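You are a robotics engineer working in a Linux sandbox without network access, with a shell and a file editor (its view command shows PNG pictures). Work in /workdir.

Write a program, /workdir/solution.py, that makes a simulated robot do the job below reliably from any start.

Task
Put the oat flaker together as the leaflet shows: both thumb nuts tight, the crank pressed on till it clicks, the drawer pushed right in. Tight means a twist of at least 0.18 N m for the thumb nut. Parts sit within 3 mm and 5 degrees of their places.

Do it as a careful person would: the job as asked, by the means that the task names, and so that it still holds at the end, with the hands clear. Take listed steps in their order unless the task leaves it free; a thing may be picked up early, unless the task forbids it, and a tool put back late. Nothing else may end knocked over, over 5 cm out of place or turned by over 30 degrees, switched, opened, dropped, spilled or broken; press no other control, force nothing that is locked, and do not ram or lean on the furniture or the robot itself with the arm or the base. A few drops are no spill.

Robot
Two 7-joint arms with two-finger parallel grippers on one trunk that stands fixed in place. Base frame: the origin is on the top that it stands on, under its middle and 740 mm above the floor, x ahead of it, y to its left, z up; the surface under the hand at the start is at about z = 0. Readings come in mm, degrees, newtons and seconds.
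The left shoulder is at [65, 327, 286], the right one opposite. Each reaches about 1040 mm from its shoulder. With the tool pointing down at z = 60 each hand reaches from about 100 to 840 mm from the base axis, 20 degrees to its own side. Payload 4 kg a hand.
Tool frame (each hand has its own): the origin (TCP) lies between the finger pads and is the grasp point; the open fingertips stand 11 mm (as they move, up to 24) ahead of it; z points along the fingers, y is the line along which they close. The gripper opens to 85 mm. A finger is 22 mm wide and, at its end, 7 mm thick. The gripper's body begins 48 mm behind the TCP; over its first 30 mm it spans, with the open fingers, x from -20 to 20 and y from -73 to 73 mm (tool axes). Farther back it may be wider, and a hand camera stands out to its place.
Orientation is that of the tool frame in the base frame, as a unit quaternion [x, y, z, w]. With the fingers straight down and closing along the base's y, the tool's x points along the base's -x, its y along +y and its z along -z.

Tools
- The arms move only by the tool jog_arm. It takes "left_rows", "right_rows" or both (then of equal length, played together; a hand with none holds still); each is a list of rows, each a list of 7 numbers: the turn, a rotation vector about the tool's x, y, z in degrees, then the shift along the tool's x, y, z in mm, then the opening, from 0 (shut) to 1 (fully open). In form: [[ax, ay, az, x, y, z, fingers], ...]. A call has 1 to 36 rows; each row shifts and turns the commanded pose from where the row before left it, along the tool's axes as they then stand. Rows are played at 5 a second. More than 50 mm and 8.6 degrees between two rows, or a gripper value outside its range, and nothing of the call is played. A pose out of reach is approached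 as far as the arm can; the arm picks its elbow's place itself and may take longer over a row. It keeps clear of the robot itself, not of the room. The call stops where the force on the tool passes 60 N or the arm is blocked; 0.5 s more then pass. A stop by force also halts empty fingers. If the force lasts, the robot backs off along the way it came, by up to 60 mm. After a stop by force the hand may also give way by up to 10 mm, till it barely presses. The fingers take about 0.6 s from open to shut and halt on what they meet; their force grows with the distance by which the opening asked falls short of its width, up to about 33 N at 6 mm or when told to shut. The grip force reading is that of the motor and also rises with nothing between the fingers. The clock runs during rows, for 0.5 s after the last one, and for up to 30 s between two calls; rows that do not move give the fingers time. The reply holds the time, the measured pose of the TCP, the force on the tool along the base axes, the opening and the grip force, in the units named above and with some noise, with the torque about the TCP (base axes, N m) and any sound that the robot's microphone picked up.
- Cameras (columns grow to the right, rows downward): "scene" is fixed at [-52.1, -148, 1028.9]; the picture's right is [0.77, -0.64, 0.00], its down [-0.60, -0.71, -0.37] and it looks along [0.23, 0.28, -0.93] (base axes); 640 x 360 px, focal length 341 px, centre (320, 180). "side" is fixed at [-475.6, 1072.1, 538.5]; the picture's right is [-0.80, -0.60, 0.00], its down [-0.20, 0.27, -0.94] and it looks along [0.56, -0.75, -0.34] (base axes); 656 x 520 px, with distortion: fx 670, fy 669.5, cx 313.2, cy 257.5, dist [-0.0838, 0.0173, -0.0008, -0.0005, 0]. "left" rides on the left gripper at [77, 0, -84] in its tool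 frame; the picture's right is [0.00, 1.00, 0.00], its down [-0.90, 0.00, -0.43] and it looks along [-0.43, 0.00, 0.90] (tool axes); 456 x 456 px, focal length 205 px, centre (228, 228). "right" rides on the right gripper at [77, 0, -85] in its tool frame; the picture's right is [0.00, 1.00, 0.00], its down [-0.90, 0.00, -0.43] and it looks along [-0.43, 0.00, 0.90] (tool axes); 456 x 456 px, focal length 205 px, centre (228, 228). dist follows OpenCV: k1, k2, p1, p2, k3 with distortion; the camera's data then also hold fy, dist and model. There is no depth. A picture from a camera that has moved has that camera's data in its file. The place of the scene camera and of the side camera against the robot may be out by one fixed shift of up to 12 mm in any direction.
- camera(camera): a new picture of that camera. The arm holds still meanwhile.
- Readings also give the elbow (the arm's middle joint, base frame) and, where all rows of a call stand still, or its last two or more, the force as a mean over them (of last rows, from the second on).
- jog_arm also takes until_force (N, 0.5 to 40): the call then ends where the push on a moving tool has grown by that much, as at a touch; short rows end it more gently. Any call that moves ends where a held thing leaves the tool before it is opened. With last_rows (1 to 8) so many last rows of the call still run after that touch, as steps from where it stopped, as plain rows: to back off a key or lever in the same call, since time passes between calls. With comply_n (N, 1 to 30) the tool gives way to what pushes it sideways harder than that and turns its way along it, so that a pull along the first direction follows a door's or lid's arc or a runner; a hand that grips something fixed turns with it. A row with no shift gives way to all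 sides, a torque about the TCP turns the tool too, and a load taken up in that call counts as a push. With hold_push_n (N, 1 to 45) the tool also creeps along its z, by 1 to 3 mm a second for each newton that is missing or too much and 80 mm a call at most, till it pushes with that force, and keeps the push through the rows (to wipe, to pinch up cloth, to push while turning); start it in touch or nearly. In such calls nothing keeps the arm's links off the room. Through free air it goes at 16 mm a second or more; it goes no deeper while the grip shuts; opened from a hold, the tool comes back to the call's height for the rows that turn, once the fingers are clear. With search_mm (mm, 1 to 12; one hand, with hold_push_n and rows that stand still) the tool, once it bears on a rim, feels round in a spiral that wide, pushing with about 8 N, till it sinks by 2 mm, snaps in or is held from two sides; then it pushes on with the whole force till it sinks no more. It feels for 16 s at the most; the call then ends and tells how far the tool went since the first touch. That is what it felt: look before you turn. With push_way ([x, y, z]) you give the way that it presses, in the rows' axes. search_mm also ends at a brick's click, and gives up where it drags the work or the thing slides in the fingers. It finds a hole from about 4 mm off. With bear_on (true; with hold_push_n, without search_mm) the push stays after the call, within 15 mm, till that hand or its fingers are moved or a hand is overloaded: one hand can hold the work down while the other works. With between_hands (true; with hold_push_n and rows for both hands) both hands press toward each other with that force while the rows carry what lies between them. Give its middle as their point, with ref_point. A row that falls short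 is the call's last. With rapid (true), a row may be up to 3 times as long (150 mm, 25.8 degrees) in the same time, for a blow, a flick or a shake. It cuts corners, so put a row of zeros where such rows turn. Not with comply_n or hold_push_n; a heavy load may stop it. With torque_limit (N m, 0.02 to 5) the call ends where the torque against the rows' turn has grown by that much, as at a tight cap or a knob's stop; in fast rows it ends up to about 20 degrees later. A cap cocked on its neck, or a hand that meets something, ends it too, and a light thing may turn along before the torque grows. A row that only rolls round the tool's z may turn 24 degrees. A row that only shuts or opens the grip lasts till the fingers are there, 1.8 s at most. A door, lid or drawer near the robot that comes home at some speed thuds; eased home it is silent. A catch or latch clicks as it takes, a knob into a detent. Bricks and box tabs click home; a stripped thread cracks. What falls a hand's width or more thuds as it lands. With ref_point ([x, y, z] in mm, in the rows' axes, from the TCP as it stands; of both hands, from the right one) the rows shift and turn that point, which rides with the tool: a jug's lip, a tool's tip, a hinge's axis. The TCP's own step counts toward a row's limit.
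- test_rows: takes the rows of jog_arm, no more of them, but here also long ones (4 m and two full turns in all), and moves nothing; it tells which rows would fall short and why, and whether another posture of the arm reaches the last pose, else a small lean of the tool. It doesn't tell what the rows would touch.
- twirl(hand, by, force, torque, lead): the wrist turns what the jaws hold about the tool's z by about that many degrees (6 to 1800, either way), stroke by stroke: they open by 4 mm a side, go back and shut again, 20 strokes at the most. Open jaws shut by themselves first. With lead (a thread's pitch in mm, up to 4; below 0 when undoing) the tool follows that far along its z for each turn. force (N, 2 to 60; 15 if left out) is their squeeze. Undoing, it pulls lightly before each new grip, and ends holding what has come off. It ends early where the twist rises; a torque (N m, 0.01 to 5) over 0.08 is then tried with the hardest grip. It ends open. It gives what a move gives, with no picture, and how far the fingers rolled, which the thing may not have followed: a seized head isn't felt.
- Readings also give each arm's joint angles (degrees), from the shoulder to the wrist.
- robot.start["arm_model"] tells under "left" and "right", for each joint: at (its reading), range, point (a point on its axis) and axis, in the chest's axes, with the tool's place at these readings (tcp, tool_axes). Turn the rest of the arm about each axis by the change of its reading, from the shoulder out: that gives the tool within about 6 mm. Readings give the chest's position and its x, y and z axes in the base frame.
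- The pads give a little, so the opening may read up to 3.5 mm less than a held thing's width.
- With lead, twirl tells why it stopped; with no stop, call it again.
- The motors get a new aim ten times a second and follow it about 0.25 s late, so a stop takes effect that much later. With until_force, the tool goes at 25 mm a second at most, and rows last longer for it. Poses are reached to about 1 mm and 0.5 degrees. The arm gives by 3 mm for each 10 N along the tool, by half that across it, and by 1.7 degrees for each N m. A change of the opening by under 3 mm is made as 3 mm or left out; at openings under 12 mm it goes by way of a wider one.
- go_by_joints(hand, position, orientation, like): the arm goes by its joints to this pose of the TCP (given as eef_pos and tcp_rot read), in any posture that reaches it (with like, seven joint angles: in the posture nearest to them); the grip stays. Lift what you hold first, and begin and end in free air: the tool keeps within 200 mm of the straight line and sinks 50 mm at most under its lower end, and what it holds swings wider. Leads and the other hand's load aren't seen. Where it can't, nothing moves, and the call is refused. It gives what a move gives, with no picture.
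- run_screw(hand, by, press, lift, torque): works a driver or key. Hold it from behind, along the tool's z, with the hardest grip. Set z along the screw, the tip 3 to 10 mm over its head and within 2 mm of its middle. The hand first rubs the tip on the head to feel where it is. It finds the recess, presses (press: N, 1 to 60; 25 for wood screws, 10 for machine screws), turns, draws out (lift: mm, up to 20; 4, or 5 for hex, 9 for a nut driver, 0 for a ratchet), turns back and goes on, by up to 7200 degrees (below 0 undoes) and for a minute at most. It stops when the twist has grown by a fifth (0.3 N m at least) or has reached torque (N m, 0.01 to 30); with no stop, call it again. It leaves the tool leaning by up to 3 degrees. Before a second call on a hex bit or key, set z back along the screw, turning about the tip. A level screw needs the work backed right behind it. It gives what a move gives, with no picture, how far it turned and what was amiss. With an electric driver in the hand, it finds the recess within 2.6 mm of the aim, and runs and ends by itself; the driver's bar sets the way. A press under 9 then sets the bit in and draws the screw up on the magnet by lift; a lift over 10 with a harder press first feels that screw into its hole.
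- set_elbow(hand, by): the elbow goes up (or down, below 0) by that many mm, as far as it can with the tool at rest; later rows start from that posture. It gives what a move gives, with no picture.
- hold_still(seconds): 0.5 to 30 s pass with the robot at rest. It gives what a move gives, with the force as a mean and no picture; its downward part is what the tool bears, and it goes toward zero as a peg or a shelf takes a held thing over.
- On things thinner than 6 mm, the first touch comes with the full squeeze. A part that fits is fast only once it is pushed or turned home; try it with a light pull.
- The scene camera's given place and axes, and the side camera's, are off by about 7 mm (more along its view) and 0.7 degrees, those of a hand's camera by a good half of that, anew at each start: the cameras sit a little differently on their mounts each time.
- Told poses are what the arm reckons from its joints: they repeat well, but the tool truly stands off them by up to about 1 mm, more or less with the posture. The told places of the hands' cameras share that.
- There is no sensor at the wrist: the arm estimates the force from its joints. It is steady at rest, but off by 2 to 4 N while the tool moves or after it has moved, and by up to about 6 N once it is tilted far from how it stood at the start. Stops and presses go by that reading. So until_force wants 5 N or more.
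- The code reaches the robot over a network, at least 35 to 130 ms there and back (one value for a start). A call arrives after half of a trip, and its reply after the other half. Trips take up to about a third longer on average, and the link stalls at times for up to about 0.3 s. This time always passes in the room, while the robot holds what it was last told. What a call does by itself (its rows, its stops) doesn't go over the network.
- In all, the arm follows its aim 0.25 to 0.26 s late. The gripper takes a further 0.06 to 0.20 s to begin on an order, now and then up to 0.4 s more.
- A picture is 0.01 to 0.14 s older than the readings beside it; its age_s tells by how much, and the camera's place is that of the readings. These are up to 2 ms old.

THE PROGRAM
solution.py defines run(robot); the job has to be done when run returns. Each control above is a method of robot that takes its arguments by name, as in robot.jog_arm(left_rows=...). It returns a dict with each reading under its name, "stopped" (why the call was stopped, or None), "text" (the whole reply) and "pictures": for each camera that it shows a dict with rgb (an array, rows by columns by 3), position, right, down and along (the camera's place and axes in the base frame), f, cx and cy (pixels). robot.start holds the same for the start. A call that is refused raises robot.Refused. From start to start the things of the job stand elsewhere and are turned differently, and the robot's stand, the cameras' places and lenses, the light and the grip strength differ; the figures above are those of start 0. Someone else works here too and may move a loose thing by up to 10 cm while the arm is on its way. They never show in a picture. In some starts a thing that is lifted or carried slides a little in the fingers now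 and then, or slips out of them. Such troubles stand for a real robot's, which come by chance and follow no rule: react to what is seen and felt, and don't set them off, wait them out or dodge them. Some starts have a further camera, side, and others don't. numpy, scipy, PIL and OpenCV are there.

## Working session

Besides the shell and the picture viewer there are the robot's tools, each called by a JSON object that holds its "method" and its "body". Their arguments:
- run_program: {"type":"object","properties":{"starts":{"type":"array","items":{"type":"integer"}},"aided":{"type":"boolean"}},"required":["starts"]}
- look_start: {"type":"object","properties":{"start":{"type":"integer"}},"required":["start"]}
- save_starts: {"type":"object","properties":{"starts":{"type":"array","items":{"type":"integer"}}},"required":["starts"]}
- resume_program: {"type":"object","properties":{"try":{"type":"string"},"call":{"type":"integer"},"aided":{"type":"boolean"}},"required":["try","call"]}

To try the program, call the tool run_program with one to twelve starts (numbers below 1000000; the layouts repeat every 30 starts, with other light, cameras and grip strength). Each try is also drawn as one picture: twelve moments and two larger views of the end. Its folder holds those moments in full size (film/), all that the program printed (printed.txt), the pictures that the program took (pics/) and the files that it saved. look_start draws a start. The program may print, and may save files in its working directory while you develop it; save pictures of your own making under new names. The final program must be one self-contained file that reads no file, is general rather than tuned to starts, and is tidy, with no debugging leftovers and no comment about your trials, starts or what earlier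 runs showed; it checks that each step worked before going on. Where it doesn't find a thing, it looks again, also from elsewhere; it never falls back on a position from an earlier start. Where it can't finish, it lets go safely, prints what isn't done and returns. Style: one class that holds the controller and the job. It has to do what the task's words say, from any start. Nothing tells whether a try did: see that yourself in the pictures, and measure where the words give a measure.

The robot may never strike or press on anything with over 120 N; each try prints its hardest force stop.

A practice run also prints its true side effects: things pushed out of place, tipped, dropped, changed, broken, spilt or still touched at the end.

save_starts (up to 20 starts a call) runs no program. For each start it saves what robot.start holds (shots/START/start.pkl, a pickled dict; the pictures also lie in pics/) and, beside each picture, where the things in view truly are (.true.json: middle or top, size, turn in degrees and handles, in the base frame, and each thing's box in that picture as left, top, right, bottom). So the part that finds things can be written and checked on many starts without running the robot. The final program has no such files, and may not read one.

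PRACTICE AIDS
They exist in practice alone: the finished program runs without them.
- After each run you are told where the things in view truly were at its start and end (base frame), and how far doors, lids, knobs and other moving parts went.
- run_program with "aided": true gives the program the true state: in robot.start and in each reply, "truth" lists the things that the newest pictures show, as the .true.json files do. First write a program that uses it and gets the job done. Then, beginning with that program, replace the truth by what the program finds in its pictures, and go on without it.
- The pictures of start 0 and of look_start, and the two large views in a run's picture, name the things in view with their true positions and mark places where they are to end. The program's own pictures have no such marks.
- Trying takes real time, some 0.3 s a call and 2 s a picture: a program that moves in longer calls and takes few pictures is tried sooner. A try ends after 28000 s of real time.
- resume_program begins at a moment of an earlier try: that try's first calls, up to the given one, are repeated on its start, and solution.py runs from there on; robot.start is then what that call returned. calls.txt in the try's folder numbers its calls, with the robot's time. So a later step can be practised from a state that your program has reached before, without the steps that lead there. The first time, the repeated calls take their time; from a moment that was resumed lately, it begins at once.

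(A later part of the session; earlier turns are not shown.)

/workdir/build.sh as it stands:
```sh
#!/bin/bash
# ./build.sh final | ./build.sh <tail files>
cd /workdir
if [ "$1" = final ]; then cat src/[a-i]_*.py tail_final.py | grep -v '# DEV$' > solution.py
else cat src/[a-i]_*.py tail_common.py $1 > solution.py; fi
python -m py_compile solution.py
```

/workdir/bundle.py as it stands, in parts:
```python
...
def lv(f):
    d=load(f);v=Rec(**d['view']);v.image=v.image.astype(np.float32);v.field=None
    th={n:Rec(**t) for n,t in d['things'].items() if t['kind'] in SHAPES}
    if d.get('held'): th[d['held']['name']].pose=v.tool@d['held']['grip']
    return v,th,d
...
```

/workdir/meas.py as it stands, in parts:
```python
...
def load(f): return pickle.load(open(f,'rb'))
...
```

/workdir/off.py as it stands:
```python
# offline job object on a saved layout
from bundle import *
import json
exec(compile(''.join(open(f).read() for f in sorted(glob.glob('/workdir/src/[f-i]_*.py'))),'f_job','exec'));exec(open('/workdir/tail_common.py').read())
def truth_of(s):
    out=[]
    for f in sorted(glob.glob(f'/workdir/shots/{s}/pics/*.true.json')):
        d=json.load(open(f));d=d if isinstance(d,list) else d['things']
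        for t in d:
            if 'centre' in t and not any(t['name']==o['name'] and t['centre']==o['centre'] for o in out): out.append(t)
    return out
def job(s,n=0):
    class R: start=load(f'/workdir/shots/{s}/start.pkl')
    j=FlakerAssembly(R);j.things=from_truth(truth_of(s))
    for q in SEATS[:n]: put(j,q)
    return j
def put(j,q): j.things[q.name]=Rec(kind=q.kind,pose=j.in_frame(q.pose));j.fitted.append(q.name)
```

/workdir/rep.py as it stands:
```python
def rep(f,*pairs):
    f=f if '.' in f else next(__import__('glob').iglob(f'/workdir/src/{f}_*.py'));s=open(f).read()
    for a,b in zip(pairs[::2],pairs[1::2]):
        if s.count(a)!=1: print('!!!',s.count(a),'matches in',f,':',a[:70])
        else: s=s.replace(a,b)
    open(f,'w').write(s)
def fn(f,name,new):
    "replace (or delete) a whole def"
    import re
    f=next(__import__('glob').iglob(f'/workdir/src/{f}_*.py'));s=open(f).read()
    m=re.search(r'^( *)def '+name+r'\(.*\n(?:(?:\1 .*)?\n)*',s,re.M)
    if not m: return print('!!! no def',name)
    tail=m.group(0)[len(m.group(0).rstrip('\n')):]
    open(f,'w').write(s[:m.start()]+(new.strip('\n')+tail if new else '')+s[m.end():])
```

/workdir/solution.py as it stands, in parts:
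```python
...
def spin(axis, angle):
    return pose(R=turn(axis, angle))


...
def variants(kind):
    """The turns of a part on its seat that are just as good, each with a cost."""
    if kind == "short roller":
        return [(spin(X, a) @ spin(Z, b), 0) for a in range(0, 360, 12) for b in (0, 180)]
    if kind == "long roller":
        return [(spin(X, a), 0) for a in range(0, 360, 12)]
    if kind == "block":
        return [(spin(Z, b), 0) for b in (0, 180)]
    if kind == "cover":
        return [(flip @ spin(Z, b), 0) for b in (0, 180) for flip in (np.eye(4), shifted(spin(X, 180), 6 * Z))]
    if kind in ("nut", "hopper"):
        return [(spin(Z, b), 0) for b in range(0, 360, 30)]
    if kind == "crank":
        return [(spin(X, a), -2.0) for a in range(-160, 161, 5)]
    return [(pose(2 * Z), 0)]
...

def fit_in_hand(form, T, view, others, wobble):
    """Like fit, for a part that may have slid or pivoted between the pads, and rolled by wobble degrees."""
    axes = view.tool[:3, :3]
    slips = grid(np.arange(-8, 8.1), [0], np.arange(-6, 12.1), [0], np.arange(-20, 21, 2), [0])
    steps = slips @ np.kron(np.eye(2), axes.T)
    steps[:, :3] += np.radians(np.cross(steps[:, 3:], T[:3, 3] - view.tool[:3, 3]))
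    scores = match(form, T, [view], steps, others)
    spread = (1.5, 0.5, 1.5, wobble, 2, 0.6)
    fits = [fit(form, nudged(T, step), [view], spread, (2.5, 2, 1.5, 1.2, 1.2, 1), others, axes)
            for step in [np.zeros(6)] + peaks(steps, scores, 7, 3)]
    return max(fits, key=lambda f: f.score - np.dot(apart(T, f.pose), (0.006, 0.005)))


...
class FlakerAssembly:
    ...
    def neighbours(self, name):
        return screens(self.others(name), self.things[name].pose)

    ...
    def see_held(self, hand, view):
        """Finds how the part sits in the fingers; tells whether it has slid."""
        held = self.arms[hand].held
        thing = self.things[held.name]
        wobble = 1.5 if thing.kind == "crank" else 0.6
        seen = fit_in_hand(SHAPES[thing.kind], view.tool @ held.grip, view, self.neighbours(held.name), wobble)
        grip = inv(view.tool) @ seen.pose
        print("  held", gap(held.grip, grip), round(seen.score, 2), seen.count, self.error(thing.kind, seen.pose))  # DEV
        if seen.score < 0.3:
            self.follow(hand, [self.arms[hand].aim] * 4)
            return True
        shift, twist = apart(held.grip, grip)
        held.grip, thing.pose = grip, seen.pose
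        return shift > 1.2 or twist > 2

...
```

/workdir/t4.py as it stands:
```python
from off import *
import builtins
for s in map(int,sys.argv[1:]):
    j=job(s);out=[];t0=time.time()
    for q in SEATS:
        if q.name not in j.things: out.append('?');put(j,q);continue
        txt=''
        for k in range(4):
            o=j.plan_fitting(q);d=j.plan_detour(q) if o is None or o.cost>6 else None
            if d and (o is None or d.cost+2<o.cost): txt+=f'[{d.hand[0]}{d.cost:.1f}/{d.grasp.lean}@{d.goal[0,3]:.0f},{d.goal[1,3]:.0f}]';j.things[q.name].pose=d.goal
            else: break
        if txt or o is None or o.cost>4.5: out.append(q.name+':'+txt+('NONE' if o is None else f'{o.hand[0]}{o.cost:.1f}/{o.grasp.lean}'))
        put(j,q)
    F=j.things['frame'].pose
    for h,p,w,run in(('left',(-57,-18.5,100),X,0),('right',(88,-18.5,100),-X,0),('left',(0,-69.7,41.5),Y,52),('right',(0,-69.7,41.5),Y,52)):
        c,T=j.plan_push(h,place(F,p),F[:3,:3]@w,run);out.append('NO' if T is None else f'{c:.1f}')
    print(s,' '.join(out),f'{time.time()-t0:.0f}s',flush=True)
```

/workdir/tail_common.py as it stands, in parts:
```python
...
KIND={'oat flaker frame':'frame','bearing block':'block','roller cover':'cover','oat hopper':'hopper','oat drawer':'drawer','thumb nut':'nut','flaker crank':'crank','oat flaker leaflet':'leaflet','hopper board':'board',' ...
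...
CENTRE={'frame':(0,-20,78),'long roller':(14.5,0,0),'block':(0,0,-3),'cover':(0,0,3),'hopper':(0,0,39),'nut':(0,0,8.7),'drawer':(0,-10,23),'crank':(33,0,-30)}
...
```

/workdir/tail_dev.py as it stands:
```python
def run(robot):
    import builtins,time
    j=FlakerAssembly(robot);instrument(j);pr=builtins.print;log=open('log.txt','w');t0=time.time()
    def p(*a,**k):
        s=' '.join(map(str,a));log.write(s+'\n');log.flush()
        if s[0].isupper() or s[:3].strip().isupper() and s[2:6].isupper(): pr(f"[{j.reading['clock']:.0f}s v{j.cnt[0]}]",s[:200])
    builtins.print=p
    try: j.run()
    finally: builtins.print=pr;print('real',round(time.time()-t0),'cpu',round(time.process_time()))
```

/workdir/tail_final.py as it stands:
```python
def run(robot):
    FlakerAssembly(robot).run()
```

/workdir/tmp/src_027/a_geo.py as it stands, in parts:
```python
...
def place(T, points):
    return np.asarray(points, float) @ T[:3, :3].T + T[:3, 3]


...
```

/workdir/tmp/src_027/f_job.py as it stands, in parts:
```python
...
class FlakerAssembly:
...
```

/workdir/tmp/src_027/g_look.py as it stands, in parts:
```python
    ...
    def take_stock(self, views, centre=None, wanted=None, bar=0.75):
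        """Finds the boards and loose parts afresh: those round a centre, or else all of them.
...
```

View /workdir/tmp/o.png

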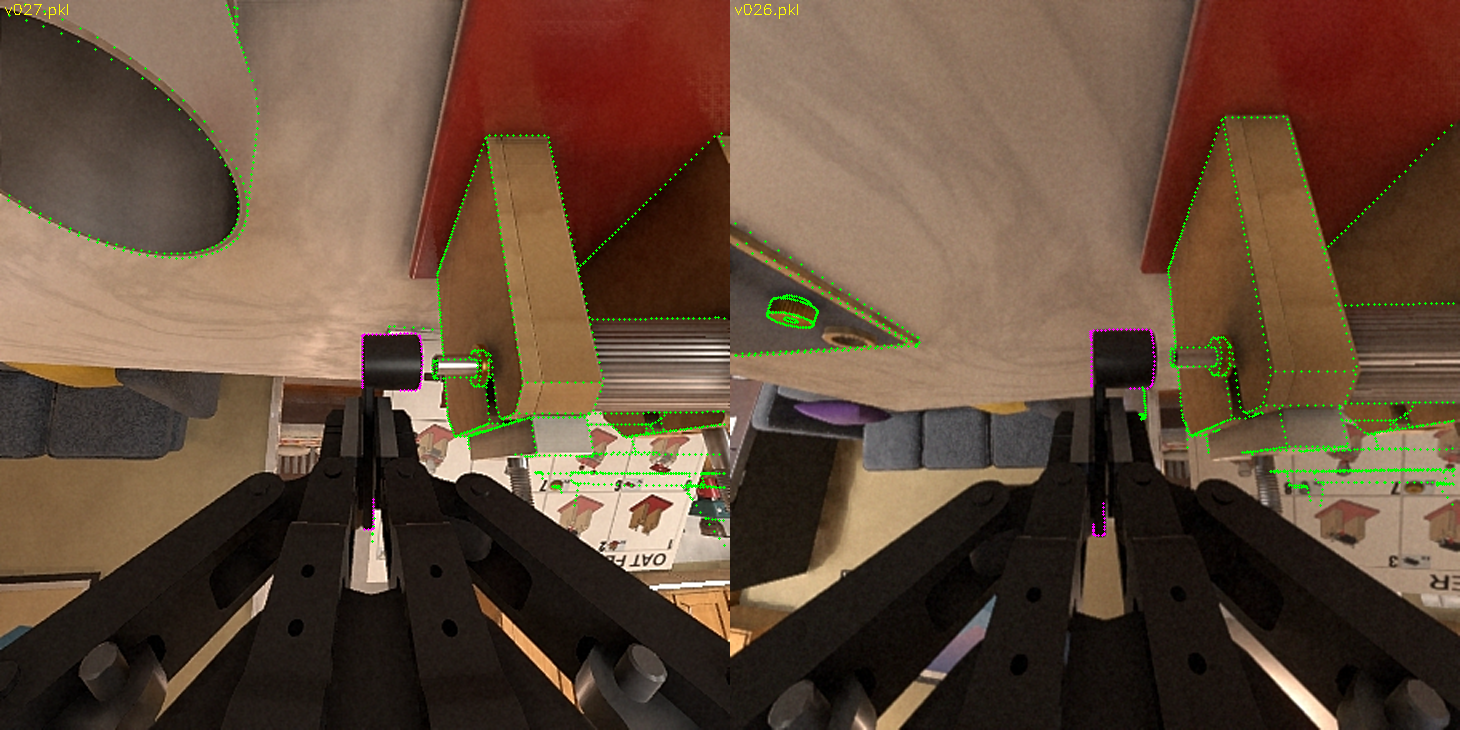

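```bash
cd /workdir && cat bundle.py | head -30; cat > t9.py <<'E'
from off import *
for f in sys.argv[1:]:
    d=pickle.load(open(f,'rb'));F=d['things']['frame']['pose'];h=d['held']
    if not h: continue
    L=inv(F)@d['view']['tool']@h['grip']
    print(f,h['name'],L[:3,3],L[:3,0])
E
python t9.py runs/028_start{8,11,1,36}/v02[56].pkl runs/028_start21/v02[67].pkl runs/028_start3/v02[5678].pkl; grep -n "" runs/028_start21/calls.txt | sed -n 105,125p | cut -c1-250
```

```text
from dev import *
import inspect
def lv(f):
    d=load(f);v=Rec(**d['view']);v.image=v.image.astype(np.float32);v.field=None
    th={n:Rec(**t) for n,t in d['things'].items() if t['kind'] in SHAPES}
    if d.get('held'): th[d['held']['name']].pose=v.tool@d['held']['grip']
    return v,th,d
def defaults(f): return {k:p.default for k,p in inspect.signature(f).parameters.items()}
def bundle(make,par,groups,fixed=(),reaches=(2,1.5,1.5,1.2,1,1),sig=1.0):
    """groups: Rec(views,T,spread,axes,which)"""
    names=[k for k in par if k not in fixed];p0=dict(par);par=dict(par);n=len(names)
    for reach in reaches:
        N=np.eye(n)/sig**2;b=np.array([p0[k]-par[k] for k in names])/sig**2;sc=[]
        forms={}
        for g in groups:
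            if g.which not in forms: forms[g.which]=[make(which=g.which,**par)]+[make(which=g.which,**{**par,k:par[k]+0.1}) for k in names]
            F=forms[g.which]
            r=fit(F[0],g.T,g.views,g.spread,(reach,reach),g.others,g.axes);g.T=r.pose;sc.append(r.score)
            A=[];O=[];W=[]
            for v in g.views:
                P,uv,nr=edges_in_view(F[0],g.T,v,g.others)
                if len(P)<5: continue
                off,st,sl=edge_terms(F[0],g.T,v,reach,g.others);J=[]
                for f in F[1:]:
                    P2,t2=outline(f,place(inv(g.T),v.pose[:3,3]));P2=place(g.T,P2)
                    d=np.linalg.norm(P[:,None]-P2[None],axis=2);i=d.argmin(1)
                    j=((project(v,P2[i])[0]-uv)*nr).sum(1)/0.1;j[d.min(1)>0.35]=0;J.append(j)
                A.append(np.c_[np.array(J).T,sl]);O.append(off);W.append(weights(off,st,reach))
            A=np.vstack(A);O=np.concatenate(O);W=np.concatenate(W)/(0.4*reach)**2/len(g.views)**.5/3
            H=A.T*W@A;r=A.T*W@O
runs/028_start8/v025.pkl crank [ 92.93 -18.64  98.96] [ 1. -0. -0.]
runs/028_start8/v026.pkl crank [ 84.71 -18.5   99.45] [ 1. -0. -0.]
runs/028_start11/v025.pkl crank [ 93.63 -18.28  99.09] [1. 0. 0.]
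runs/028_start11/v026.pkl crank [ 84.96 -18.56  99.7 ] [ 1. -0. -0.]
runs/028_start1/v025.pkl crank [ 94.45 -19.11  99.66] [1. 0. 0.]
runs/028_start1/v026.pkl crank [ 84.91 -18.51  99.29] [ 1.   -0.01  0.  ]
runs/028_start36/v025.pkl crank [ 93.04 -21.08 101.11] [ 1.  0. -0.]
runs/028_start36/v026.pkl crank [ 85.79 -17.36 100.04] [ 1. -0.  0.]
runs/028_start21/v026.pkl crank [ 93.11 -19.65  99.59] [ 1.  0. -0.]
runs/028_start21/v027.pkl crank [ 84.31 -19.74  99.28] [1. 0. 0.]
runs/028_start3/v025.pkl crank [ 95.07 -19.35  98.79] [1.   0.   0.01]
runs/028_start3/v026.pkl crank [ 85.5  -18.97  99.65] [ 1. -0. -0.]
runs/028_start3/v027.pkl crank [ 86.32 -19.16  99.66] [1. 0. 0.]
runs/028_start3/v028.pkl crank [ 85.94 -19.    99.33] [ 1. -0. -0.]
105:105 151.5 s camera
106:106 152.5 s jog_arm
107:107 153.3 s jog_arm
108:108 155.3 s jog_arm
109:109 173.5 s jog_arm
110:110 175.7 s jog_arm
111:111 175.9 s test_rows
112:112 180.1 s jog_arm
113:113 181.4 s jog_arm
114:114 183.0 s jog_arm
115:115 184.2 s jog_arm
116:116 185.4 s jog_arm
117:117 186.6 s jog_arm
118:118 187.8 s jog_arm
119:119 189.0 s jog_arm
120:120 190.2 s jog_arm
121:121 191.3 s jog_arm
122:122 192.5 s jog_arm
123:123 193.7 s jog_arm
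124:124 194.9 s jog_arm
125:125 196.1 s jog_arm
```

```bash
cd /workdir && python - <<'E'
from rep import *
rep('c','''def fit_in_hand(form, T, view, others, wobble):
    """Like fit, for a part that may have slid or pivoted between the pads, and rolled by wobble degrees."""''','''def fit_in_hand(form, T, view, others, pivot):
    """Like fit, for a part that may have slid between the pads, and turned there by up to pivot degrees."""''','np.arange(-20, 21, 2)','np.arange(-pivot, pivot + 1, 2)','(1.5, 0.5, 1.5, wobble, 2, 0.6)','(1.5, 0.5, 1.5, 0.6, pivot / 10, 0.6)')
rep('g','''        wobble = 1.5 if thing.kind == "crank" else 0.6
''','''        pivot = 2 if thing.kind == "crank" else 20
''','self.neighbours(held.name), wobble)','self.neighbours(held.name), pivot)')
rep('b','(spin(X, a), -2.0)','(spin(X, a), -3.5)')
E
./build.sh tail_dev.py; cp solution.py tmp/sol_029.py; (python t4.py 13 20 1 > tmp/a.txt & python t4.py 22 27 23 28 > tmp/b.txt; wait; cat tmp/a.txt tmp/b.txt)
```

```text
13 right block:NONE drawer:[l3.1/0@469,-105]r0.2/0 1.0 0.6 1.6 0.8 10s
20 long roller:l4.8/-20 drawer:NONE 0.7 0.5 4.2 3.3 12s
1 cover:l10.0/-45 drawer:[r6.0/-36@429,-205]r0.3/0 0.9 2.1 NO 1.3 13s
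22 crank:r4.7/30 drawer:NONE 2.9 0.5 4.0 6.9 24s
27 long roller:NONE crank:r6.6/45 drawer:NONE 0.1 0.2 NO NO 50s
23 drawer:[r4.1/-30@429,-145]r0.3/0 0.9 1.7 NO 0.9 6s
28 drawer:[r4.4/-30@409,-145]r0.2/0 0.3 1.5 2.6 0.2 6s
```

{"method": "run_program", "body": {"starts": [60,61,62,63,64,65,66,67,68,69,70,71], "aided": true}}

```text
start 60: the program ran to its end; ended at 460 s after 243 calls; force stops 0; side effects: none; picture: runs/029_start60/film.png
truly, at the start (base frame, mm): oat flaker frame middle [305.0, 166.0, 78.0], turned -93.0 degrees; short roller middle [282.0, 444.0, 28.0], turned 7.0 degrees; long roller middle [224.0, 422.0, 28.0], turned 7.0 degrees; bearing block middle [170.0, 311.0, 23.0], turned -108.0 degrees; bearing block middle [243.0, 20.0, 15.0], turned -47.0 degrees; roller cover middle [163.0, 418.0, 21.0], turned -83.0 degrees; oat hopper middle [409.0, -3.0, 39.0], turned -139.0 degrees; oat drawer middle [194.0, -264.0, 31.0], turned 173.0 degrees; thumb nut middle [202.0, -154.0, 17.0], turned -97.0 degrees; thumb nut middle [261.0, -161.0, 17.0], turned -97.0 degrees; flaker crank middle [294.0, -279.0, 19.0], turned -102.0 degrees; oat flaker leaflet middle [523.0, 330.0, 133.0], turned -82.0 degrees; roller board middle [228.0, 391.0, 16.0], turned -83.0 degrees; hopper board middle [253.0, -236.0, 9.0], turned -97.0 degrees
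truly, at the end (base frame, mm): oat flaker frame middle [305.0, 166.0, 78.0], turned -93.0 degrees; short roller middle [343.0, 163.0, 100.0], turned -3.0 degrees; long roller middle [224.0, 422.0, 28.0], turned 7.0 degrees; bearing block middle [170.0, 311.0, 23.0], turned -108.0 degrees; bearing block middle [243.0, 20.0, 15.0], turned -47.0 degrees; roller cover middle [162.0, 418.0, 21.0], turned -83.0 degrees; oat hopper middle [409.0, -3.0, 39.0], turned -139.0 degrees; oat drawer middle [194.0, -264.0, 31.0], turned 173.0 degrees; thumb nut middle [202.0, -154.0, 17.0], turned -97.0 degrees; thumb nut middle [261.0, -161.0, 17.0], turned -97.0 degrees; flaker crank middle [294.0, -279.0, 19.0], turned -102.0 degrees; arepa press middle [322.0, 931.0, 180.0], turned -89.0 degrees; roller board middle [228.0, 391.0, 16.0], turned -83.0 degrees; dish cloth middle [83.0, 897.0, 162.0], its own corners [[4.0, 964.0, 161.0], [5.0, 961.0, 163.0], [156.0, 964.0, 162.0], [155.0, 965.0, 161.0]], 52% lying open
[282s v37] Setback with the long roller: there is no way to take hold of the long roller
[303s v41] Setback with the long roller: there is no way to take hold of the long roller
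[326s v45] Setback with the long roller: there is no way to take hold of the long roller
[349s v49] Setback with the long roller: there is no way to take hold of the long roller
[372s v53] Setback with the long roller: there is no way to take hold of the long roller
[394s v57] Setback with the long roller: there is no way to take hold of the long roller
[417s v61] Setback with the long roller: there is no way to take hold of the long roller
[439s v65] Setback with the long roller: there is no way to take hold of the long roller
[439s v65] Stopped because the long roller could not be fitted. Not done: long roller, left block, right block, cover, left nut, right nut, hopper, crank, drawer.
real 1630 cpu 144

start 61: the simulator could not run this start; take another

start 62: the program did not end by itself; ended at 209 s after 122 calls; force stops 0; side effects: none; picture: runs/029_start62/film.png
truly, at the start (base frame, mm): oat flaker frame middle [320.0, 114.0, 78.0], turned -102.0 degrees; short roller middle [348.0, 404.0, 28.0], turned 3.0 degrees; long roller middle [288.0, 387.0, 28.0], turned 3.0 degrees; bearing block middle [247.0, 277.0, 23.0], turned -87.0 degrees; bearing block middle [400.0, 304.0, 19.0], turned -110.0 degrees; roller cover middle [227.0, 389.0, 21.0], turned -87.0 degrees; oat hopper middle [416.0, -75.0, 39.0], turned 46.0 degrees; oat drawer middle [244.0, -340.0, 31.0], turned -174.0 degrees; thumb nut middle [227.0, -231.0, 17.0], turned -84.0 degrees; thumb nut middle [287.0, -225.0, 17.0], turned -84.0 degrees; flaker crank middle [345.0, -332.0, 19.0], turned -89.0 degrees; oat flaker leaflet middle [556.0, 245.0, 133.0], turned -89.0 degrees; roller board middle [290.0, 357.0, 16.0], turned -87.0 degrees;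 hopper board middle [295.0, -299.0, 9.0], turned -84.0 degrees
truly, at the end (base frame, mm): oat flaker frame middle [320.0, 114.0, 78.0], turned -102.0 degrees; short roller middle [348.0, 404.0, 28.0], turned 3.0 degrees; long roller middle [288.0, 387.0, 28.0], turned 3.0 degrees; bearing block middle [247.0, 277.0, 23.0], turned -87.0 degrees; bearing block middle [400.0, 304.0, 19.0], turned -110.0 degrees; roller cover middle [227.0, 389.0, 21.0], turned -87.0 degrees; oat hopper middle [416.0, -75.0, 39.0], turned 46.0 degrees; oat drawer middle [244.0, -340.0, 31.0], turned -174.0 degrees; thumb nut middle [227.0, -231.0, 17.0], turned -84.0 degrees; thumb nut middle [287.0, -225.0, 17.0], turned -84.0 degrees; flaker crank middle [345.0, -332.0, 19.0], turned -89.0 degrees; hopper board middle [295.0, -299.0, 9.0], turned -84.0 degrees; dish cloth middle [126.0, 864.0, 162.0], its own corners [[47.0, 931.0, 161.0], [48.0, 927.0, 163.0], [199.0, 932.0, 162.0], [198.0, 933.0, 161.0]], 52% lying open; arepa press middle [366.0, 900.0, 180.0], turned -88.0 degrees

start 63: the program did not end by itself; ended at 197 s after 118 calls; force stops 0; side effects: none; picture: runs/029_start63/film.png
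truly, at the start (base frame, mm): oat flaker frame middle [300.0, 95.0, 78.0], turned -78.0 degrees; short roller middle [339.0, 383.0, 28.0], turned 0.0 degrees; long roller middle [279.0, 368.0, 28.0], turned 0.0 degrees; bearing block middle [233.0, 259.0, 23.0], turned -90.0 degrees; bearing block middle [454.0, 150.0, 15.0], turned -173.0 degrees; roller cover middle [218.0, 372.0, 21.0], turned -90.0 degrees; oat hopper middle [407.0, -40.0, 39.0], turned 121.0 degrees; oat drawer middle [269.0, -362.0, 31.0], turned -177.0 degrees; thumb nut middle [258.0, -253.0, 17.0], turned -87.0 degrees; thumb nut middle [318.0, -250.0, 17.0], turned -87.0 degrees; flaker crank middle [370.0, -360.0, 19.0], turned -92.0 degrees; oat flaker leaflet middle [587.0, 282.0, 133.0], turned -89.0 degrees; roller board middle [280.0, 338.0, 16.0], turned -90.0 degrees; hopper board middle [322.0, -325.0, 9.0], turned -87.0 degrees
truly, at the end (base frame, mm): oat flaker frame middle [300.0, 95.0, 78.0], turned -78.0 degrees; short roller middle [339.0, 383.0, 28.0], turned 0.0 degrees; long roller middle [279.0, 368.0, 28.0], turned 0.0 degrees; bearing block middle [233.0, 259.0, 23.0], turned -90.0 degrees; bearing block middle [454.0, 150.0, 15.0], turned -173.0 degrees; roller cover middle [218.0, 372.0, 21.0], turned -90.0 degrees; oat hopper middle [407.0, -40.0, 39.0], turned 121.0 degrees; oat drawer middle [269.0, -362.0, 31.0], turned -177.0 degrees; thumb nut middle [258.0, -253.0, 17.0], turned -87.0 degrees; thumb nut middle [318.0, -250.0, 17.0], turned -87.0 degrees; flaker crank middle [370.0, -360.0, 19.0], turned -92.0 degrees; hopper board middle [322.0, -325.0, 9.0], turned -87.0 degrees

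start 64: the simulator could not run this start; take another

start 65: the program ran to its end; ended at 1625 s after 631 calls; force stops 0; side effects: none; picture: runs/029_start65/film.png
truly, at the start (base frame, mm): oat flaker frame middle [332.0, 60.0, 78.0], turned -106.0 degrees; short roller middle [371.0, 365.0, 28.0], turned -6.0 degrees; long roller middle [310.0, 357.0, 28.0], turned -6.0 degrees; bearing block middle [253.0, 253.0, 23.0], turned -96.0 degrees; bearing block middle [456.0, 407.0, 15.0], turned -153.0 degrees; roller cover middle [250.0, 367.0, 21.0], turned -96.0 degrees; oat hopper middle [247.0, -483.0, 39.0], turned 13.0 degrees; oat drawer middle [244.0, -369.0, 31.0], turned 180.0 degrees; thumb nut middle [239.0, -259.0, 17.0], turned -90.0 degrees; thumb nut middle [299.0, -259.0, 17.0], turned -90.0 degrees; flaker crank middle [345.0, -372.0, 19.0], turned -95.0 degrees; oat flaker leaflet middle [601.0, 260.0, 133.0], turned -88.0 degrees; hopper board middle [299.0, -334.0, 9.0], turned -90.0 degrees; roller board middle [308.0, 326.0, 16.0], turned -96.0 degrees
truly, at the end (base frame, mm): oat flaker frame middle [332.0, 61.0, 78.0], turned -105.0 degrees; short roller middle [369.0, 50.0, 100.0], turned -16.0 degrees; long roller middle [330.0, 48.0, 100.0], turned 165.0 degrees; bearing block middle [363.0, 96.0, 119.0], turned -105.0 degrees; bearing block middle [340.0, 15.0, 119.0], turned 74.0 degrees; roller cover middle [351.0, 56.0, 137.0], turned -105.0 degrees; oat hopper middle [352.0, 56.0, 171.0], turned -120.0 degrees; oat drawer middle [339.0, 59.0, 37.0], turned -105.0 degrees; thumb nut middle [340.0, 15.0, 148.0], turned -123.0 degrees; thumb nut middle [363.0, 96.0, 148.0], turned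 -3.0 degrees; flaker crank middle [308.0, -30.0, 70.0], turned -15.0 degrees
truly, parts that move: arepa press lid turns from 0 (shut) to 110 (open) degrees: 110 at the start, 110 to 110 on the way, 110 at the end
[920s v73] Setback with the hopper: the hopper is not where it was
[977s v79] Setback with the hopper: the hopper slipped out of the fingers
[1102s v98] Setback with the hopper: the hopper is nowhere to be seen
[1607s v142] The oat flaker is assembled.
real 4180 cpu 218

start 66: the program ran to its end; ended at 1333 s after 516 calls; force stops 0; side effects: none; picture: runs/029_start66/film.png
truly, at the start (base frame, mm): oat flaker frame middle [306.0, 125.0, 78.0], turned -101.0 degrees; short roller middle [362.0, 400.0, 28.0], turned 5.0 degrees; long roller middle [304.0, 380.0, 28.0], turned 5.0 degrees; bearing block middle [228.0, 268.0, 23.0], turned 72.0 degrees; bearing block middle [429.0, 503.0, 15.0], turned -68.0 degrees; roller cover middle [242.0, 379.0, 21.0], turned -85.0 degrees; oat hopper middle [551.0, -2.0, 39.0], turned -68.0 degrees; oat drawer middle [295.0, -339.0, 31.0], turned 176.0 degrees; thumb nut middle [297.0, -229.0, 17.0], turned -94.0 degrees; thumb nut middle [356.0, -232.0, 17.0], turned -94.0 degrees; flaker crank middle [395.0, -348.0, 19.0], turned -99.0 degrees; oat flaker leaflet middle [604.0, 284.0, 133.0], turned -86.0 degrees; roller board middle [307.0, 350.0, 16.0], turned -85.0 degrees; hopper board middle [352.0, -307.0, 9.0], turned -94.0 degrees
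truly, at the end (base frame, mm): oat flaker frame middle [307.0, 125.0, 78.0], turned -101.0 degrees; short roller middle [344.0, 118.0, 100.0], turned -11.0 degrees; long roller middle [306.0, 112.0, 100.0], turned 169.0 degrees; bearing block middle [319.0, 81.0, 119.0], turned 79.0 degrees; bearing block middle [335.0, 163.0, 119.0], turned -101.0 degrees; roller cover middle [326.0, 122.0, 137.0], turned -101.0 degrees; oat hopper middle [326.0, 122.0, 171.0], turned -34.0 degrees; oat drawer middle [314.0, 124.0, 37.0], turned -101.0 degrees; thumb nut middle [319.0, 80.0, 148.0], turned -27.0 degrees; thumb nut middle [335.0, 163.0, 148.0], turned -119.0 degrees; flaker crank middle [290.0, 33.0, 70.0], turned -11.0 degrees; arepa press middle [337.0, 900.0, 180.0], turned -85.0 degrees; dish cloth middle [100.0, 849.0, 162.0], its own corners [[17.0, 911.0, 161.0], [18.0, 907.0, 163.0], [169.0, 921.0, 162.0], [168.0, 923.0, 161.0]], 52% lying open; arepa press lid middle [506.0, 916.0, 330.0], turned to 110.0 degrees (shut 0.0, open 110.0)
truly, parts that move: arepa press lid turns from 0 (shut) to 110 (open) degrees: 110 at the start, 110 to 110 on the way, 110 at the end
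[1016s v82] Setback with the hopper: the hopper slipped out of the fingers
[1316s v111] The oat flaker is assembled.
real 3576 cpu 135

start 67: the program ran to its end; ended at 535 s after 242 calls; force stops 0; side effects: none; picture: runs/029_start67/film.png
truly, at the start (base frame, mm): oat flaker frame middle [316.0, 51.0, 78.0], turned -87.0 degrees; short roller middle [347.0, 337.0, 28.0], turned 6.0 degrees; long roller middle [289.0, 317.0, 28.0], turned 6.0 degrees; bearing block middle [240.0, 197.0, 23.0], turned 89.0 degrees; bearing block middle [383.0, 232.0, 23.0], turned -72.0 degrees; roller cover middle [227.0, 314.0, 21.0], turned -84.0 degrees; oat hopper middle [427.0, -70.0, 39.0], turned 94.0 degrees; oat drawer middle [291.0, -403.0, 31.0], turned -174.0 degrees; thumb nut middle [274.0, -294.0, 17.0], turned -84.0 degrees; thumb nut middle [334.0, -288.0, 17.0], turned -84.0 degrees; flaker crank middle [392.0, -395.0, 19.0], turned -89.0 degrees; oat flaker leaflet middle [584.0, 204.0, 133.0], turned -85.0 degrees; hopper board middle [342.0, -362.0, 9.0], turned -84.0 degrees; roller board middle [293.0, 286.0, 16.0], turned -84.0 degrees
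truly, at the end (base frame, mm): oat flaker frame middle [316.0, 51.0, 78.0], turned -87.0 degrees; short roller middle [355.0, 52.0, 100.0], turned 3.0 degrees; long roller middle [289.0, 317.0, 28.0], turned 6.0 degrees; bearing block middle [240.0, 197.0, 23.0], turned 89.0 degrees; bearing block middle [383.0, 232.0, 23.0], turned -72.0 degrees; roller cover middle [227.0, 314.0, 21.0], turned -84.0 degrees; oat hopper middle [427.0, -70.0, 39.0], turned 94.0 degrees; oat drawer middle [291.0, -403.0, 31.0], turned -174.0 degrees; thumb nut middle [274.0, -294.0, 17.0], turned -84.0 degrees; thumb nut middle [334.0, -288.0, 17.0], turned -84.0 degrees; flaker crank middle [392.0, -395.0, 19.0], turned -89.0 degrees; arepa press middle [315.0, 837.0, 180.0], turned -84.0 degrees; arepa press lid middle [484.0, 855.0, 330.0], turned to 110.0 degrees (shut 0.0, open 110.0)
truly, parts that move: arepa press lid turns from 0 (shut) to 110 (open) degrees: 110 at the start, 110 to 110 on the way, 110 at the end
[264s v37] Setback with the long roller: there is no way to take hold of the long roller
[301s v41] Setback with the long roller: there is no way to take hold of the long roller
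[335s v45] Setback with the long roller: there is no way to take hold of the long roller
[366s v49] Setback with the long roller: there is no way to take hold of the long roller
[396s v53] Setback with the long roller: there is no way to take hold of the long roller
[432s v57] Setback with the long roller: there is no way to take hold of the long roller
[464s v61] Setback with the long roller: there is no way to take hold of the long roller
[500s v65] Setback with the long roller: there is no way to take hold of the long roller
[500s v65] Stopped because the long roller could not be fitted. Not done: long roller, left block, right block, cover, left nut, right nut, hopper, crank, drawer.
real 1779 cpu 234

start 68: the simulator could not run this start; take another

start 69: the simulator could not run this start; take another

start 70: the program ran to its end; ended at 1526 s after 554 calls; force stops 0; side effects: none; picture: runs/029_start70/film.png
truly, at the start (base frame, mm): oat flaker frame middle [298.0, 75.0, 78.0], turned -102.0 degrees; short roller middle [383.0, 355.0, 28.0], turned -4.0 degrees; long roller middle [322.0, 345.0, 28.0], turned -4.0 degrees; bearing block middle [250.0, 235.0, 23.0], turned 81.0 degrees; bearing block middle [422.0, 237.0, 19.0], turned 62.0 degrees; roller cover middle [261.0, 353.0, 21.0], turned -94.0 degrees; oat hopper middle [348.0, -278.0, 48.0], turned -93.0 degrees; oat drawer middle [226.0, -373.0, 31.0], turned 177.0 degrees; thumb nut middle [226.0, -263.0, 17.0], turned -93.0 degrees; thumb nut middle [286.0, -266.0, 17.0], turned -93.0 degrees; flaker crank middle [327.0, -381.0, 19.0], turned -98.0 degrees; oat flaker leaflet middle [605.0, 199.0, 133.0], turned -95.0 degrees; roller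 board middle [321.0, 314.0, 16.0], turned -94.0 degrees; hopper board middle [283.0, -341.0, 9.0], turned -93.0 degrees
truly, at the end (base frame, mm): oat flaker frame middle [298.0, 76.0, 78.0], turned -102.0 degrees; short roller middle [336.0, 67.0, 100.0], turned -12.0 degrees; long roller middle [297.0, 63.0, 100.0], turned 168.0 degrees; bearing block middle [326.0, 113.0, 119.0], turned 78.0 degrees; bearing block middle [308.0, 30.0, 119.0], turned 78.0 degrees; roller cover middle [318.0, 71.0, 137.0], turned -103.0 degrees; oat hopper middle [318.0, 72.0, 171.0], turned -12.0 degrees; oat drawer middle [305.0, 73.0, 37.0], turned -102.0 degrees; thumb nut middle [309.0, 31.0, 148.0], turned -29.0 degrees; thumb nut middle [326.0, 113.0, 148.0], turned -121.0 degrees; flaker crank middle [279.0, -16.0, 70.0], turned -12.0 degrees
[1035s v76] Setback with the crank: there is no way to take hold of the crank
[1090s v80] Setback with the crank: there is no way to take hold of the crank
[1508s v119] The oat flaker is assembled.
real 3861 cpu 225

start 71: the simulator could not run this start; take another
```

```bash
cd /workdir; ls -d runs/029*; for s in 62 63; do cat runs/029_start$s/printed.txt | tail -5; tail -5 runs/029_start$s/log.txt; tail -3 runs/029_start$s/calls.txt; done; free -m; cat /sys/fs/cgroup/memory.events 2>/dev/null; dmesg 2>/dev/null | tail -5; df -h /workdir | tail -1; du -sh runs; for s in 60 67; do grep -n "stock\|== plan" runs/029_start$s/log.txt | head -22; done
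```

```text
runs/029_start60
runs/029_start61
runs/029_start62
runs/029_start63
runs/029_start64
runs/029_start65
runs/029_start66
runs/029_start67
runs/029_start68
runs/029_start69
runs/029_start70
runs/029_start71
left camera [ 1.44  2.86 -4.39  0.33 -0.17 -0.06] frame [340.56 108.71  -0.38] 0.63 6
right camera [-1.12 -1.39  3.42 -0.26 -0.12 -0.09] frame [340.01 109.89  -0.25] 0.73 6
  stock one board 0.74 [v32] err [ -0.2   0.1 -10.9] tilt 0.2/0
  stock other board 0.63 [v32] err [  0.9  -0.5 -18.7] tilt 0.2/0
  stock drawer 0.76 [v32] err [-0.1  0.3 -1. ] tilt 0.3/0
120 205.6 s test_rows
121 208.6 s jog_arm
122 208.7 s camera
  stock one board 0.72 [v32] err [ -0.5   0.1 -17.9] tilt 0.0/0
  stock other board 0.6 [v32] err [  0.3   0.2 -11.1] tilt 0.1/0
  stock drawer 0.64 [v32] err [ 0.3 -0.4 -0.2] tilt 0.6/0
  stock hopper 0.57 [v32] err [ 0.4 -1.  -1.1] tilt 0.2/0
  stock cover 0.85 [v32] err [-0.7  0.8 -0.4] tilt 0.3/0
116 194.0 s test_rows
117 197.0 s jog_arm
118 197.0 s camera
               total        used        free      shared  buff/cache   available
Mem:            3984         342        3127          13         741        3641
Swap:              0           0           0
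/dev/vda        252G  5.3G   76G   7% /
3.7G	runs
3:  stock one board 0.71 [v32] err [ -0.1   1.  -17.5] tilt 0.6/0
4:  stock other board 0.7 [v32] err [ -0.4   0.1 -11.1] tilt 0.2/0
5:  stock drawer 0.73 [v32] err [-0.1 -0.3 -0.5] tilt 0.4/0
6:  stock hopper 0.63 [v32] err [ 0.3 -0.7 -0.3] tilt 0.1/0
7:  stock cover 0.69 [v32] err [-0.3  0.5 -0.1] tilt 0.8/0
8:  stock long roller 0.67 [v32] err [ 244.8 -231.   -10.2] tilt 90.1/90
9:  stock short roller 0.73 [v32] err [-0.1 -0.6 -0.6] tilt 89.9/90
10:  stock crank 0.63 [v32] err [-0.3 -0.5  0.1] tilt 90.0/90
11:  stock left block 0.77 [v32] err [-0.   0.5 -0.1] tilt 0.2/0
12:  stock right block 0.76 [v32] err [ 0.1 -0.1 -0. ] tilt 0.3/0
13:  stock left nut 0.75 [v32] err [-0.2 -0.  -0.5] tilt 0.5/0
14:  stock right nut 0.75 [v32] err [ 0.7  0.1 -0.4] tilt 0.4/0
15:== plan short roller [('left', 0.7, 0), None] 205.8
25:== plan long roller [None, None] 282.0
27:  stock long roller 0.66 [v41] err [ 244.7 -228.4  -11.5] tilt 90.2/90
28:== plan long roller [None, None] 303.2
30:  stock long roller 0.67 [v45] err [ 245.  -231.2  -11.5] tilt 90.1/90
31:== plan long roller [None, None] 325.9
33:  stock long roller 0.66 [v49] err [ 244.6 -228.3  -11.8] tilt 90.1/90
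34:== plan long roller [None, None] 349.0
36:  stock long roller 0.66 [v53] err [ 245.  -231.1  -11.9] tilt 90.2/90
37:== plan long roller [None, None] 371.6
3:  stock one board 0.62 [v32] err [  0.1   0.1 -11.1] tilt 0.3/0
4:  stock other board 0.53 [v32] err [ -0.2   1.  -18.3] tilt 0.4/0
5:  stock drawer 0.65 [v32] err [ 0.2  0.5 -0.7] tilt 0.3/0
6:  stock hopper 0.39 [v32] err [0.4 0.1 0.1] tilt 0.1/0
7:  stock cover 0.56 [v32] err [ 1.2  1.2 -0.8] tilt 0.3/0
8:  stock long roller 0.5 [v32] err [ 225.6 -218.7  -18.3] tilt 91.3/90
9:  stock short roller 0.53 [v32] err [ 0.7  0.9 -0.4] tilt 89.9/90
10:  stock crank 0.48 [v32] err [ 0.6 -0.4 -0.2] tilt 90.1/90
11:  stock left block 0.65 [v32] err [ 0.5  0.7 -0.2] tilt 0.4/0
12:  stock right block 0.61 [v32] err [-0.   0.1 -0.4] tilt 0.4/0
13:  stock left nut 0.71 [v32] err [ 0.8  0.7 -0.3] tilt 0.4/0
14:  stock right nut 0.7 [v32] err [0.5 0.9 0.2] tilt 0.2/0
15:== plan short roller [('left', 0.6, 0), None] 194.8
25:== plan long roller [None, None] 264.1
27:  stock hopper 0.41 [v41] err [ 0.9 -0.7  0.4] tilt 0.3/0
28:  stock long roller 0.62 [v41] err [ 226.4 -221.4  -20. ] tilt 91.3/90
29:== plan long roller [None, None] 301.0
31:  stock long roller 0.64 [v45] err [ 232.2 -219.    -9.2] tilt 90.0/90
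32:== plan long roller [None, None] 334.7
34:  stock long roller 0.62 [v49] err [ 232.9 -220.3   -8.5] tilt 90.0/90
35:== plan long roller [None, None] 365.9
37:  stock long roller 0.65 [v53] err [ 232.4 -219.    -9.8] tilt 90.0/90
```

```bash
cd /workdir && for s in 61 64 68 69 71; do ls runs/029_start$s | wc -l; tail -1 runs/029_start$s/log.txt; done; cat t3.py; cat > t10.py <<'E'
# offline stock on a run's first views
from off import *
import resource
def mk(run,upto=32,first=1):
    vs=[lv(f'{run}/v{i:03d}.pkl') for i in range(first,upto+1)];d=vs[-1][2]
    j=job(int(run.split('start')[1])%30);j.things=vs[-1][1];j.fitted=d['fitted']
    truth={}
    for v in vs:
        for t in v[2]['truth']:
            if 'centre' in t: truth[t['name'],tuple(np.round(np.array(t['centre'])/20))]=t
    truth=list(truth.values())
    def error(k,T):
        c=place(T,CENTRE.get(k,(0,0,0)));ts=[t for t in truth if KIND.get(t['name'],t['name'])==k]
        return min(((c-t['centre']).round(1) for t in ts),key=np.linalg.norm) if ts else None
    j.error=error
    views=[v[0] for v in vs]
    for v in views: v.pose=v.told@d['mounts'][v.hand]
    return j,views
if __name__=='__main__':
    import builtins
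    s0=search
    def search(kind,chart,floors,known,guesses=()):
        f=s0(kind,chart,floors,known,guesses)
        print('   ',kind,[(round(s.score,2),s.count,int(np.linalg.norm(j.error(kind,s.pose)[:2]))) for s in f[:7]]);return f
    FlakerAssembly.take_stock.__globals__['search']=search
    for run in sys.argv[1:]:
        j,views=mk(run);t0=time.time();j.take_stock(views);print(run,time.time()-t0,resource.getrusage(0).ru_maxrss//1024,'MB')
E
python t10.py runs/029_start60 | grep -v stock; python ov.py tmp/o.png 4 0.9 runs/029_start60/v0{38,39,40,41}.pkl
```

```text
36
  stock drawer 0.71 [v32] err [-0.  -0.6 -0.7] tilt 0.2/0
36
  stock other board 0.63 [v32] err [298.2   0.7 -14.3] tilt 1.0/0
36
  stock drawer 0.64 [v32] err [ 0.6  1.6 -0.8] tilt 0.0/0
36
  stock right block 0.67 [v32] err [ 0.4  0.2 -2.3] tilt 0.5/0
36
  stock hopper 0.46 [v32] err [-1.1  0.8 -0.8] tilt 0.4/0
from bundle import *
exec(open('tail_common.py').read())
def views_of(s,calibrated=True):
    R=f'runs/014_start{s}/';mounts=load(R+'mounts.pkl');V=[]
    for f in sorted(glob.glob(R+'v*.pkl')):
        v,th,d=lv(f);v.pose=v.told@(mounts[d['hand']] if calibrated else np.eye(4));V.append(v)
    return V,from_truth(load(R+'truth.pkl'))
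def err(kind,T,tr):
    k='frame' if kind=='rough frame' else kind
    u=min((u for u in tr.values() if u.kind==k),key=lambda u:np.linalg.norm(middle(kind,T)-middle(kind,u.pose)))
    per=RESTS[kind][0].period
    return np.linalg.norm(middle(kind,T)-middle(kind,u.pose)),abs((heading(T[:3,0])-heading(u.pose[:3,0])+per/2)%per-per/2)
if __name__=='__main__':
  for s in sys.argv[1:]:
    V,tr=views_of(s,False);V=V[:12];charts={}
    for kind,cell in(('rough frame',4),('leaflet',8),('board',4)):
        t=time.time()
        if cell not in charts: charts[cell]=make_chart(V,(-60,-600),(760,660),cell)
        c=sightings(kind,RESTS[kind][0],charts[cell],0);out=[];t=time.time()-t
        for sc,T in c[:4]:
            r=refine(SHAPES[kind],T,nearest_views(V,middle(kind,T)),(5,5,1,.3,.3,3),(),cell*1.5)
            out.append(f'{sc:.2f}/{r.score:.2f}(%.0f,%.0f)'%err(kind,r.pose,tr))
        print(s,f'{kind:12s} {t:.1f}s',' '.join(out),flush=True)
    board [(0.71, 1020, 1), (0.7, 1062, 0), (0.7, 1060, 0), (0.69, 996, 1), (0.44, 934, 86), (0.4, 1133, 18), (0.39, 1115, 18)]
    board [(0.7, 1062, 0), (0.7, 1060, 0), (0.39, 1115, 18), (0.36, 1121, 19), (0.36, 1119, 17), (0.34, 1083, 69), (0.32, 1060, 18)]
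    drawer [(0.73, 2478, 0), (0.73, 2477, 0), (0.73, 2554, 0), (0.72, 2554, 0), (0.55, 2534, 20), (0.55, 2530, 20), (0.55, 2530, 20)]
    hopper [(0.63, 1595, 0), (0.59, 1548, 0), (0.31, 1024, 341), (0.28, 981, 342), (0.24, 1134, 356), (0.23, 1229, 470), (0.22, 846, 344)]
    cover [(0.69, 1565, 0), (0.68, 1565, 0), (0.58, 364, 691), (0.45, 1149, 601), (0.44, 1150, 601), (0.38, 1476, 576), (0.38, 1477, 576)]
    long roller [(0.67, 310, 336), (0.66, 1182, 0), (0.41, 1200, 66), (0.41, 1200, 66), (0.4, 1193, 28), (0.39, 1138, 0), (0.38, 1198, 60)]
    short roller [(0.73, 905, 0), (0.71, 902, 60), (0.32, 495, 974), (0.31, 620, 712), (0.31, 493, 978), (0.3, 584, 712), (0.28, 904, 36)]
    crank [(0.63, 1468, 0), (0.55, 1466, 0), (0.36, 1440, 22), (0.35, 1293, 767), (0.34, 1127, 148), (0.33, 1192, 726), (0.3, 1317, 764)]
    block [(0.77, 996, 0), (0.76, 1041, 0), (0.75, 1041, 0), (0.71, 1000, 0), (0.43, 989, 2), (0.43, 919, 154), (0.38, 1067, 2)]
    block [(0.76, 1041, 0), (0.75, 1041, 0), (0.7, 1041, 0), (0.43, 919, 154), (0.38, 1067, 2), (0.32, 947, 156), (0.29, 654, 303)]
    nut [(0.75, 698, 0), (0.75, 683, 0), (0.71, 702, 0), (0.69, 682, 0), (0.47, 1028, 0), (0.47, 1001, 0), (0.46, 1073, 62)]
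    nut [(0.75, 683, 0), (0.69, 682, 0), (0.47, 1001, 0), (0.46, 1073, 62), (0.46, 1065, 62), (0.44, 724, 62), (0.38, 723, 62)]
runs/029_start60 50.97293019294739 481 MB
```

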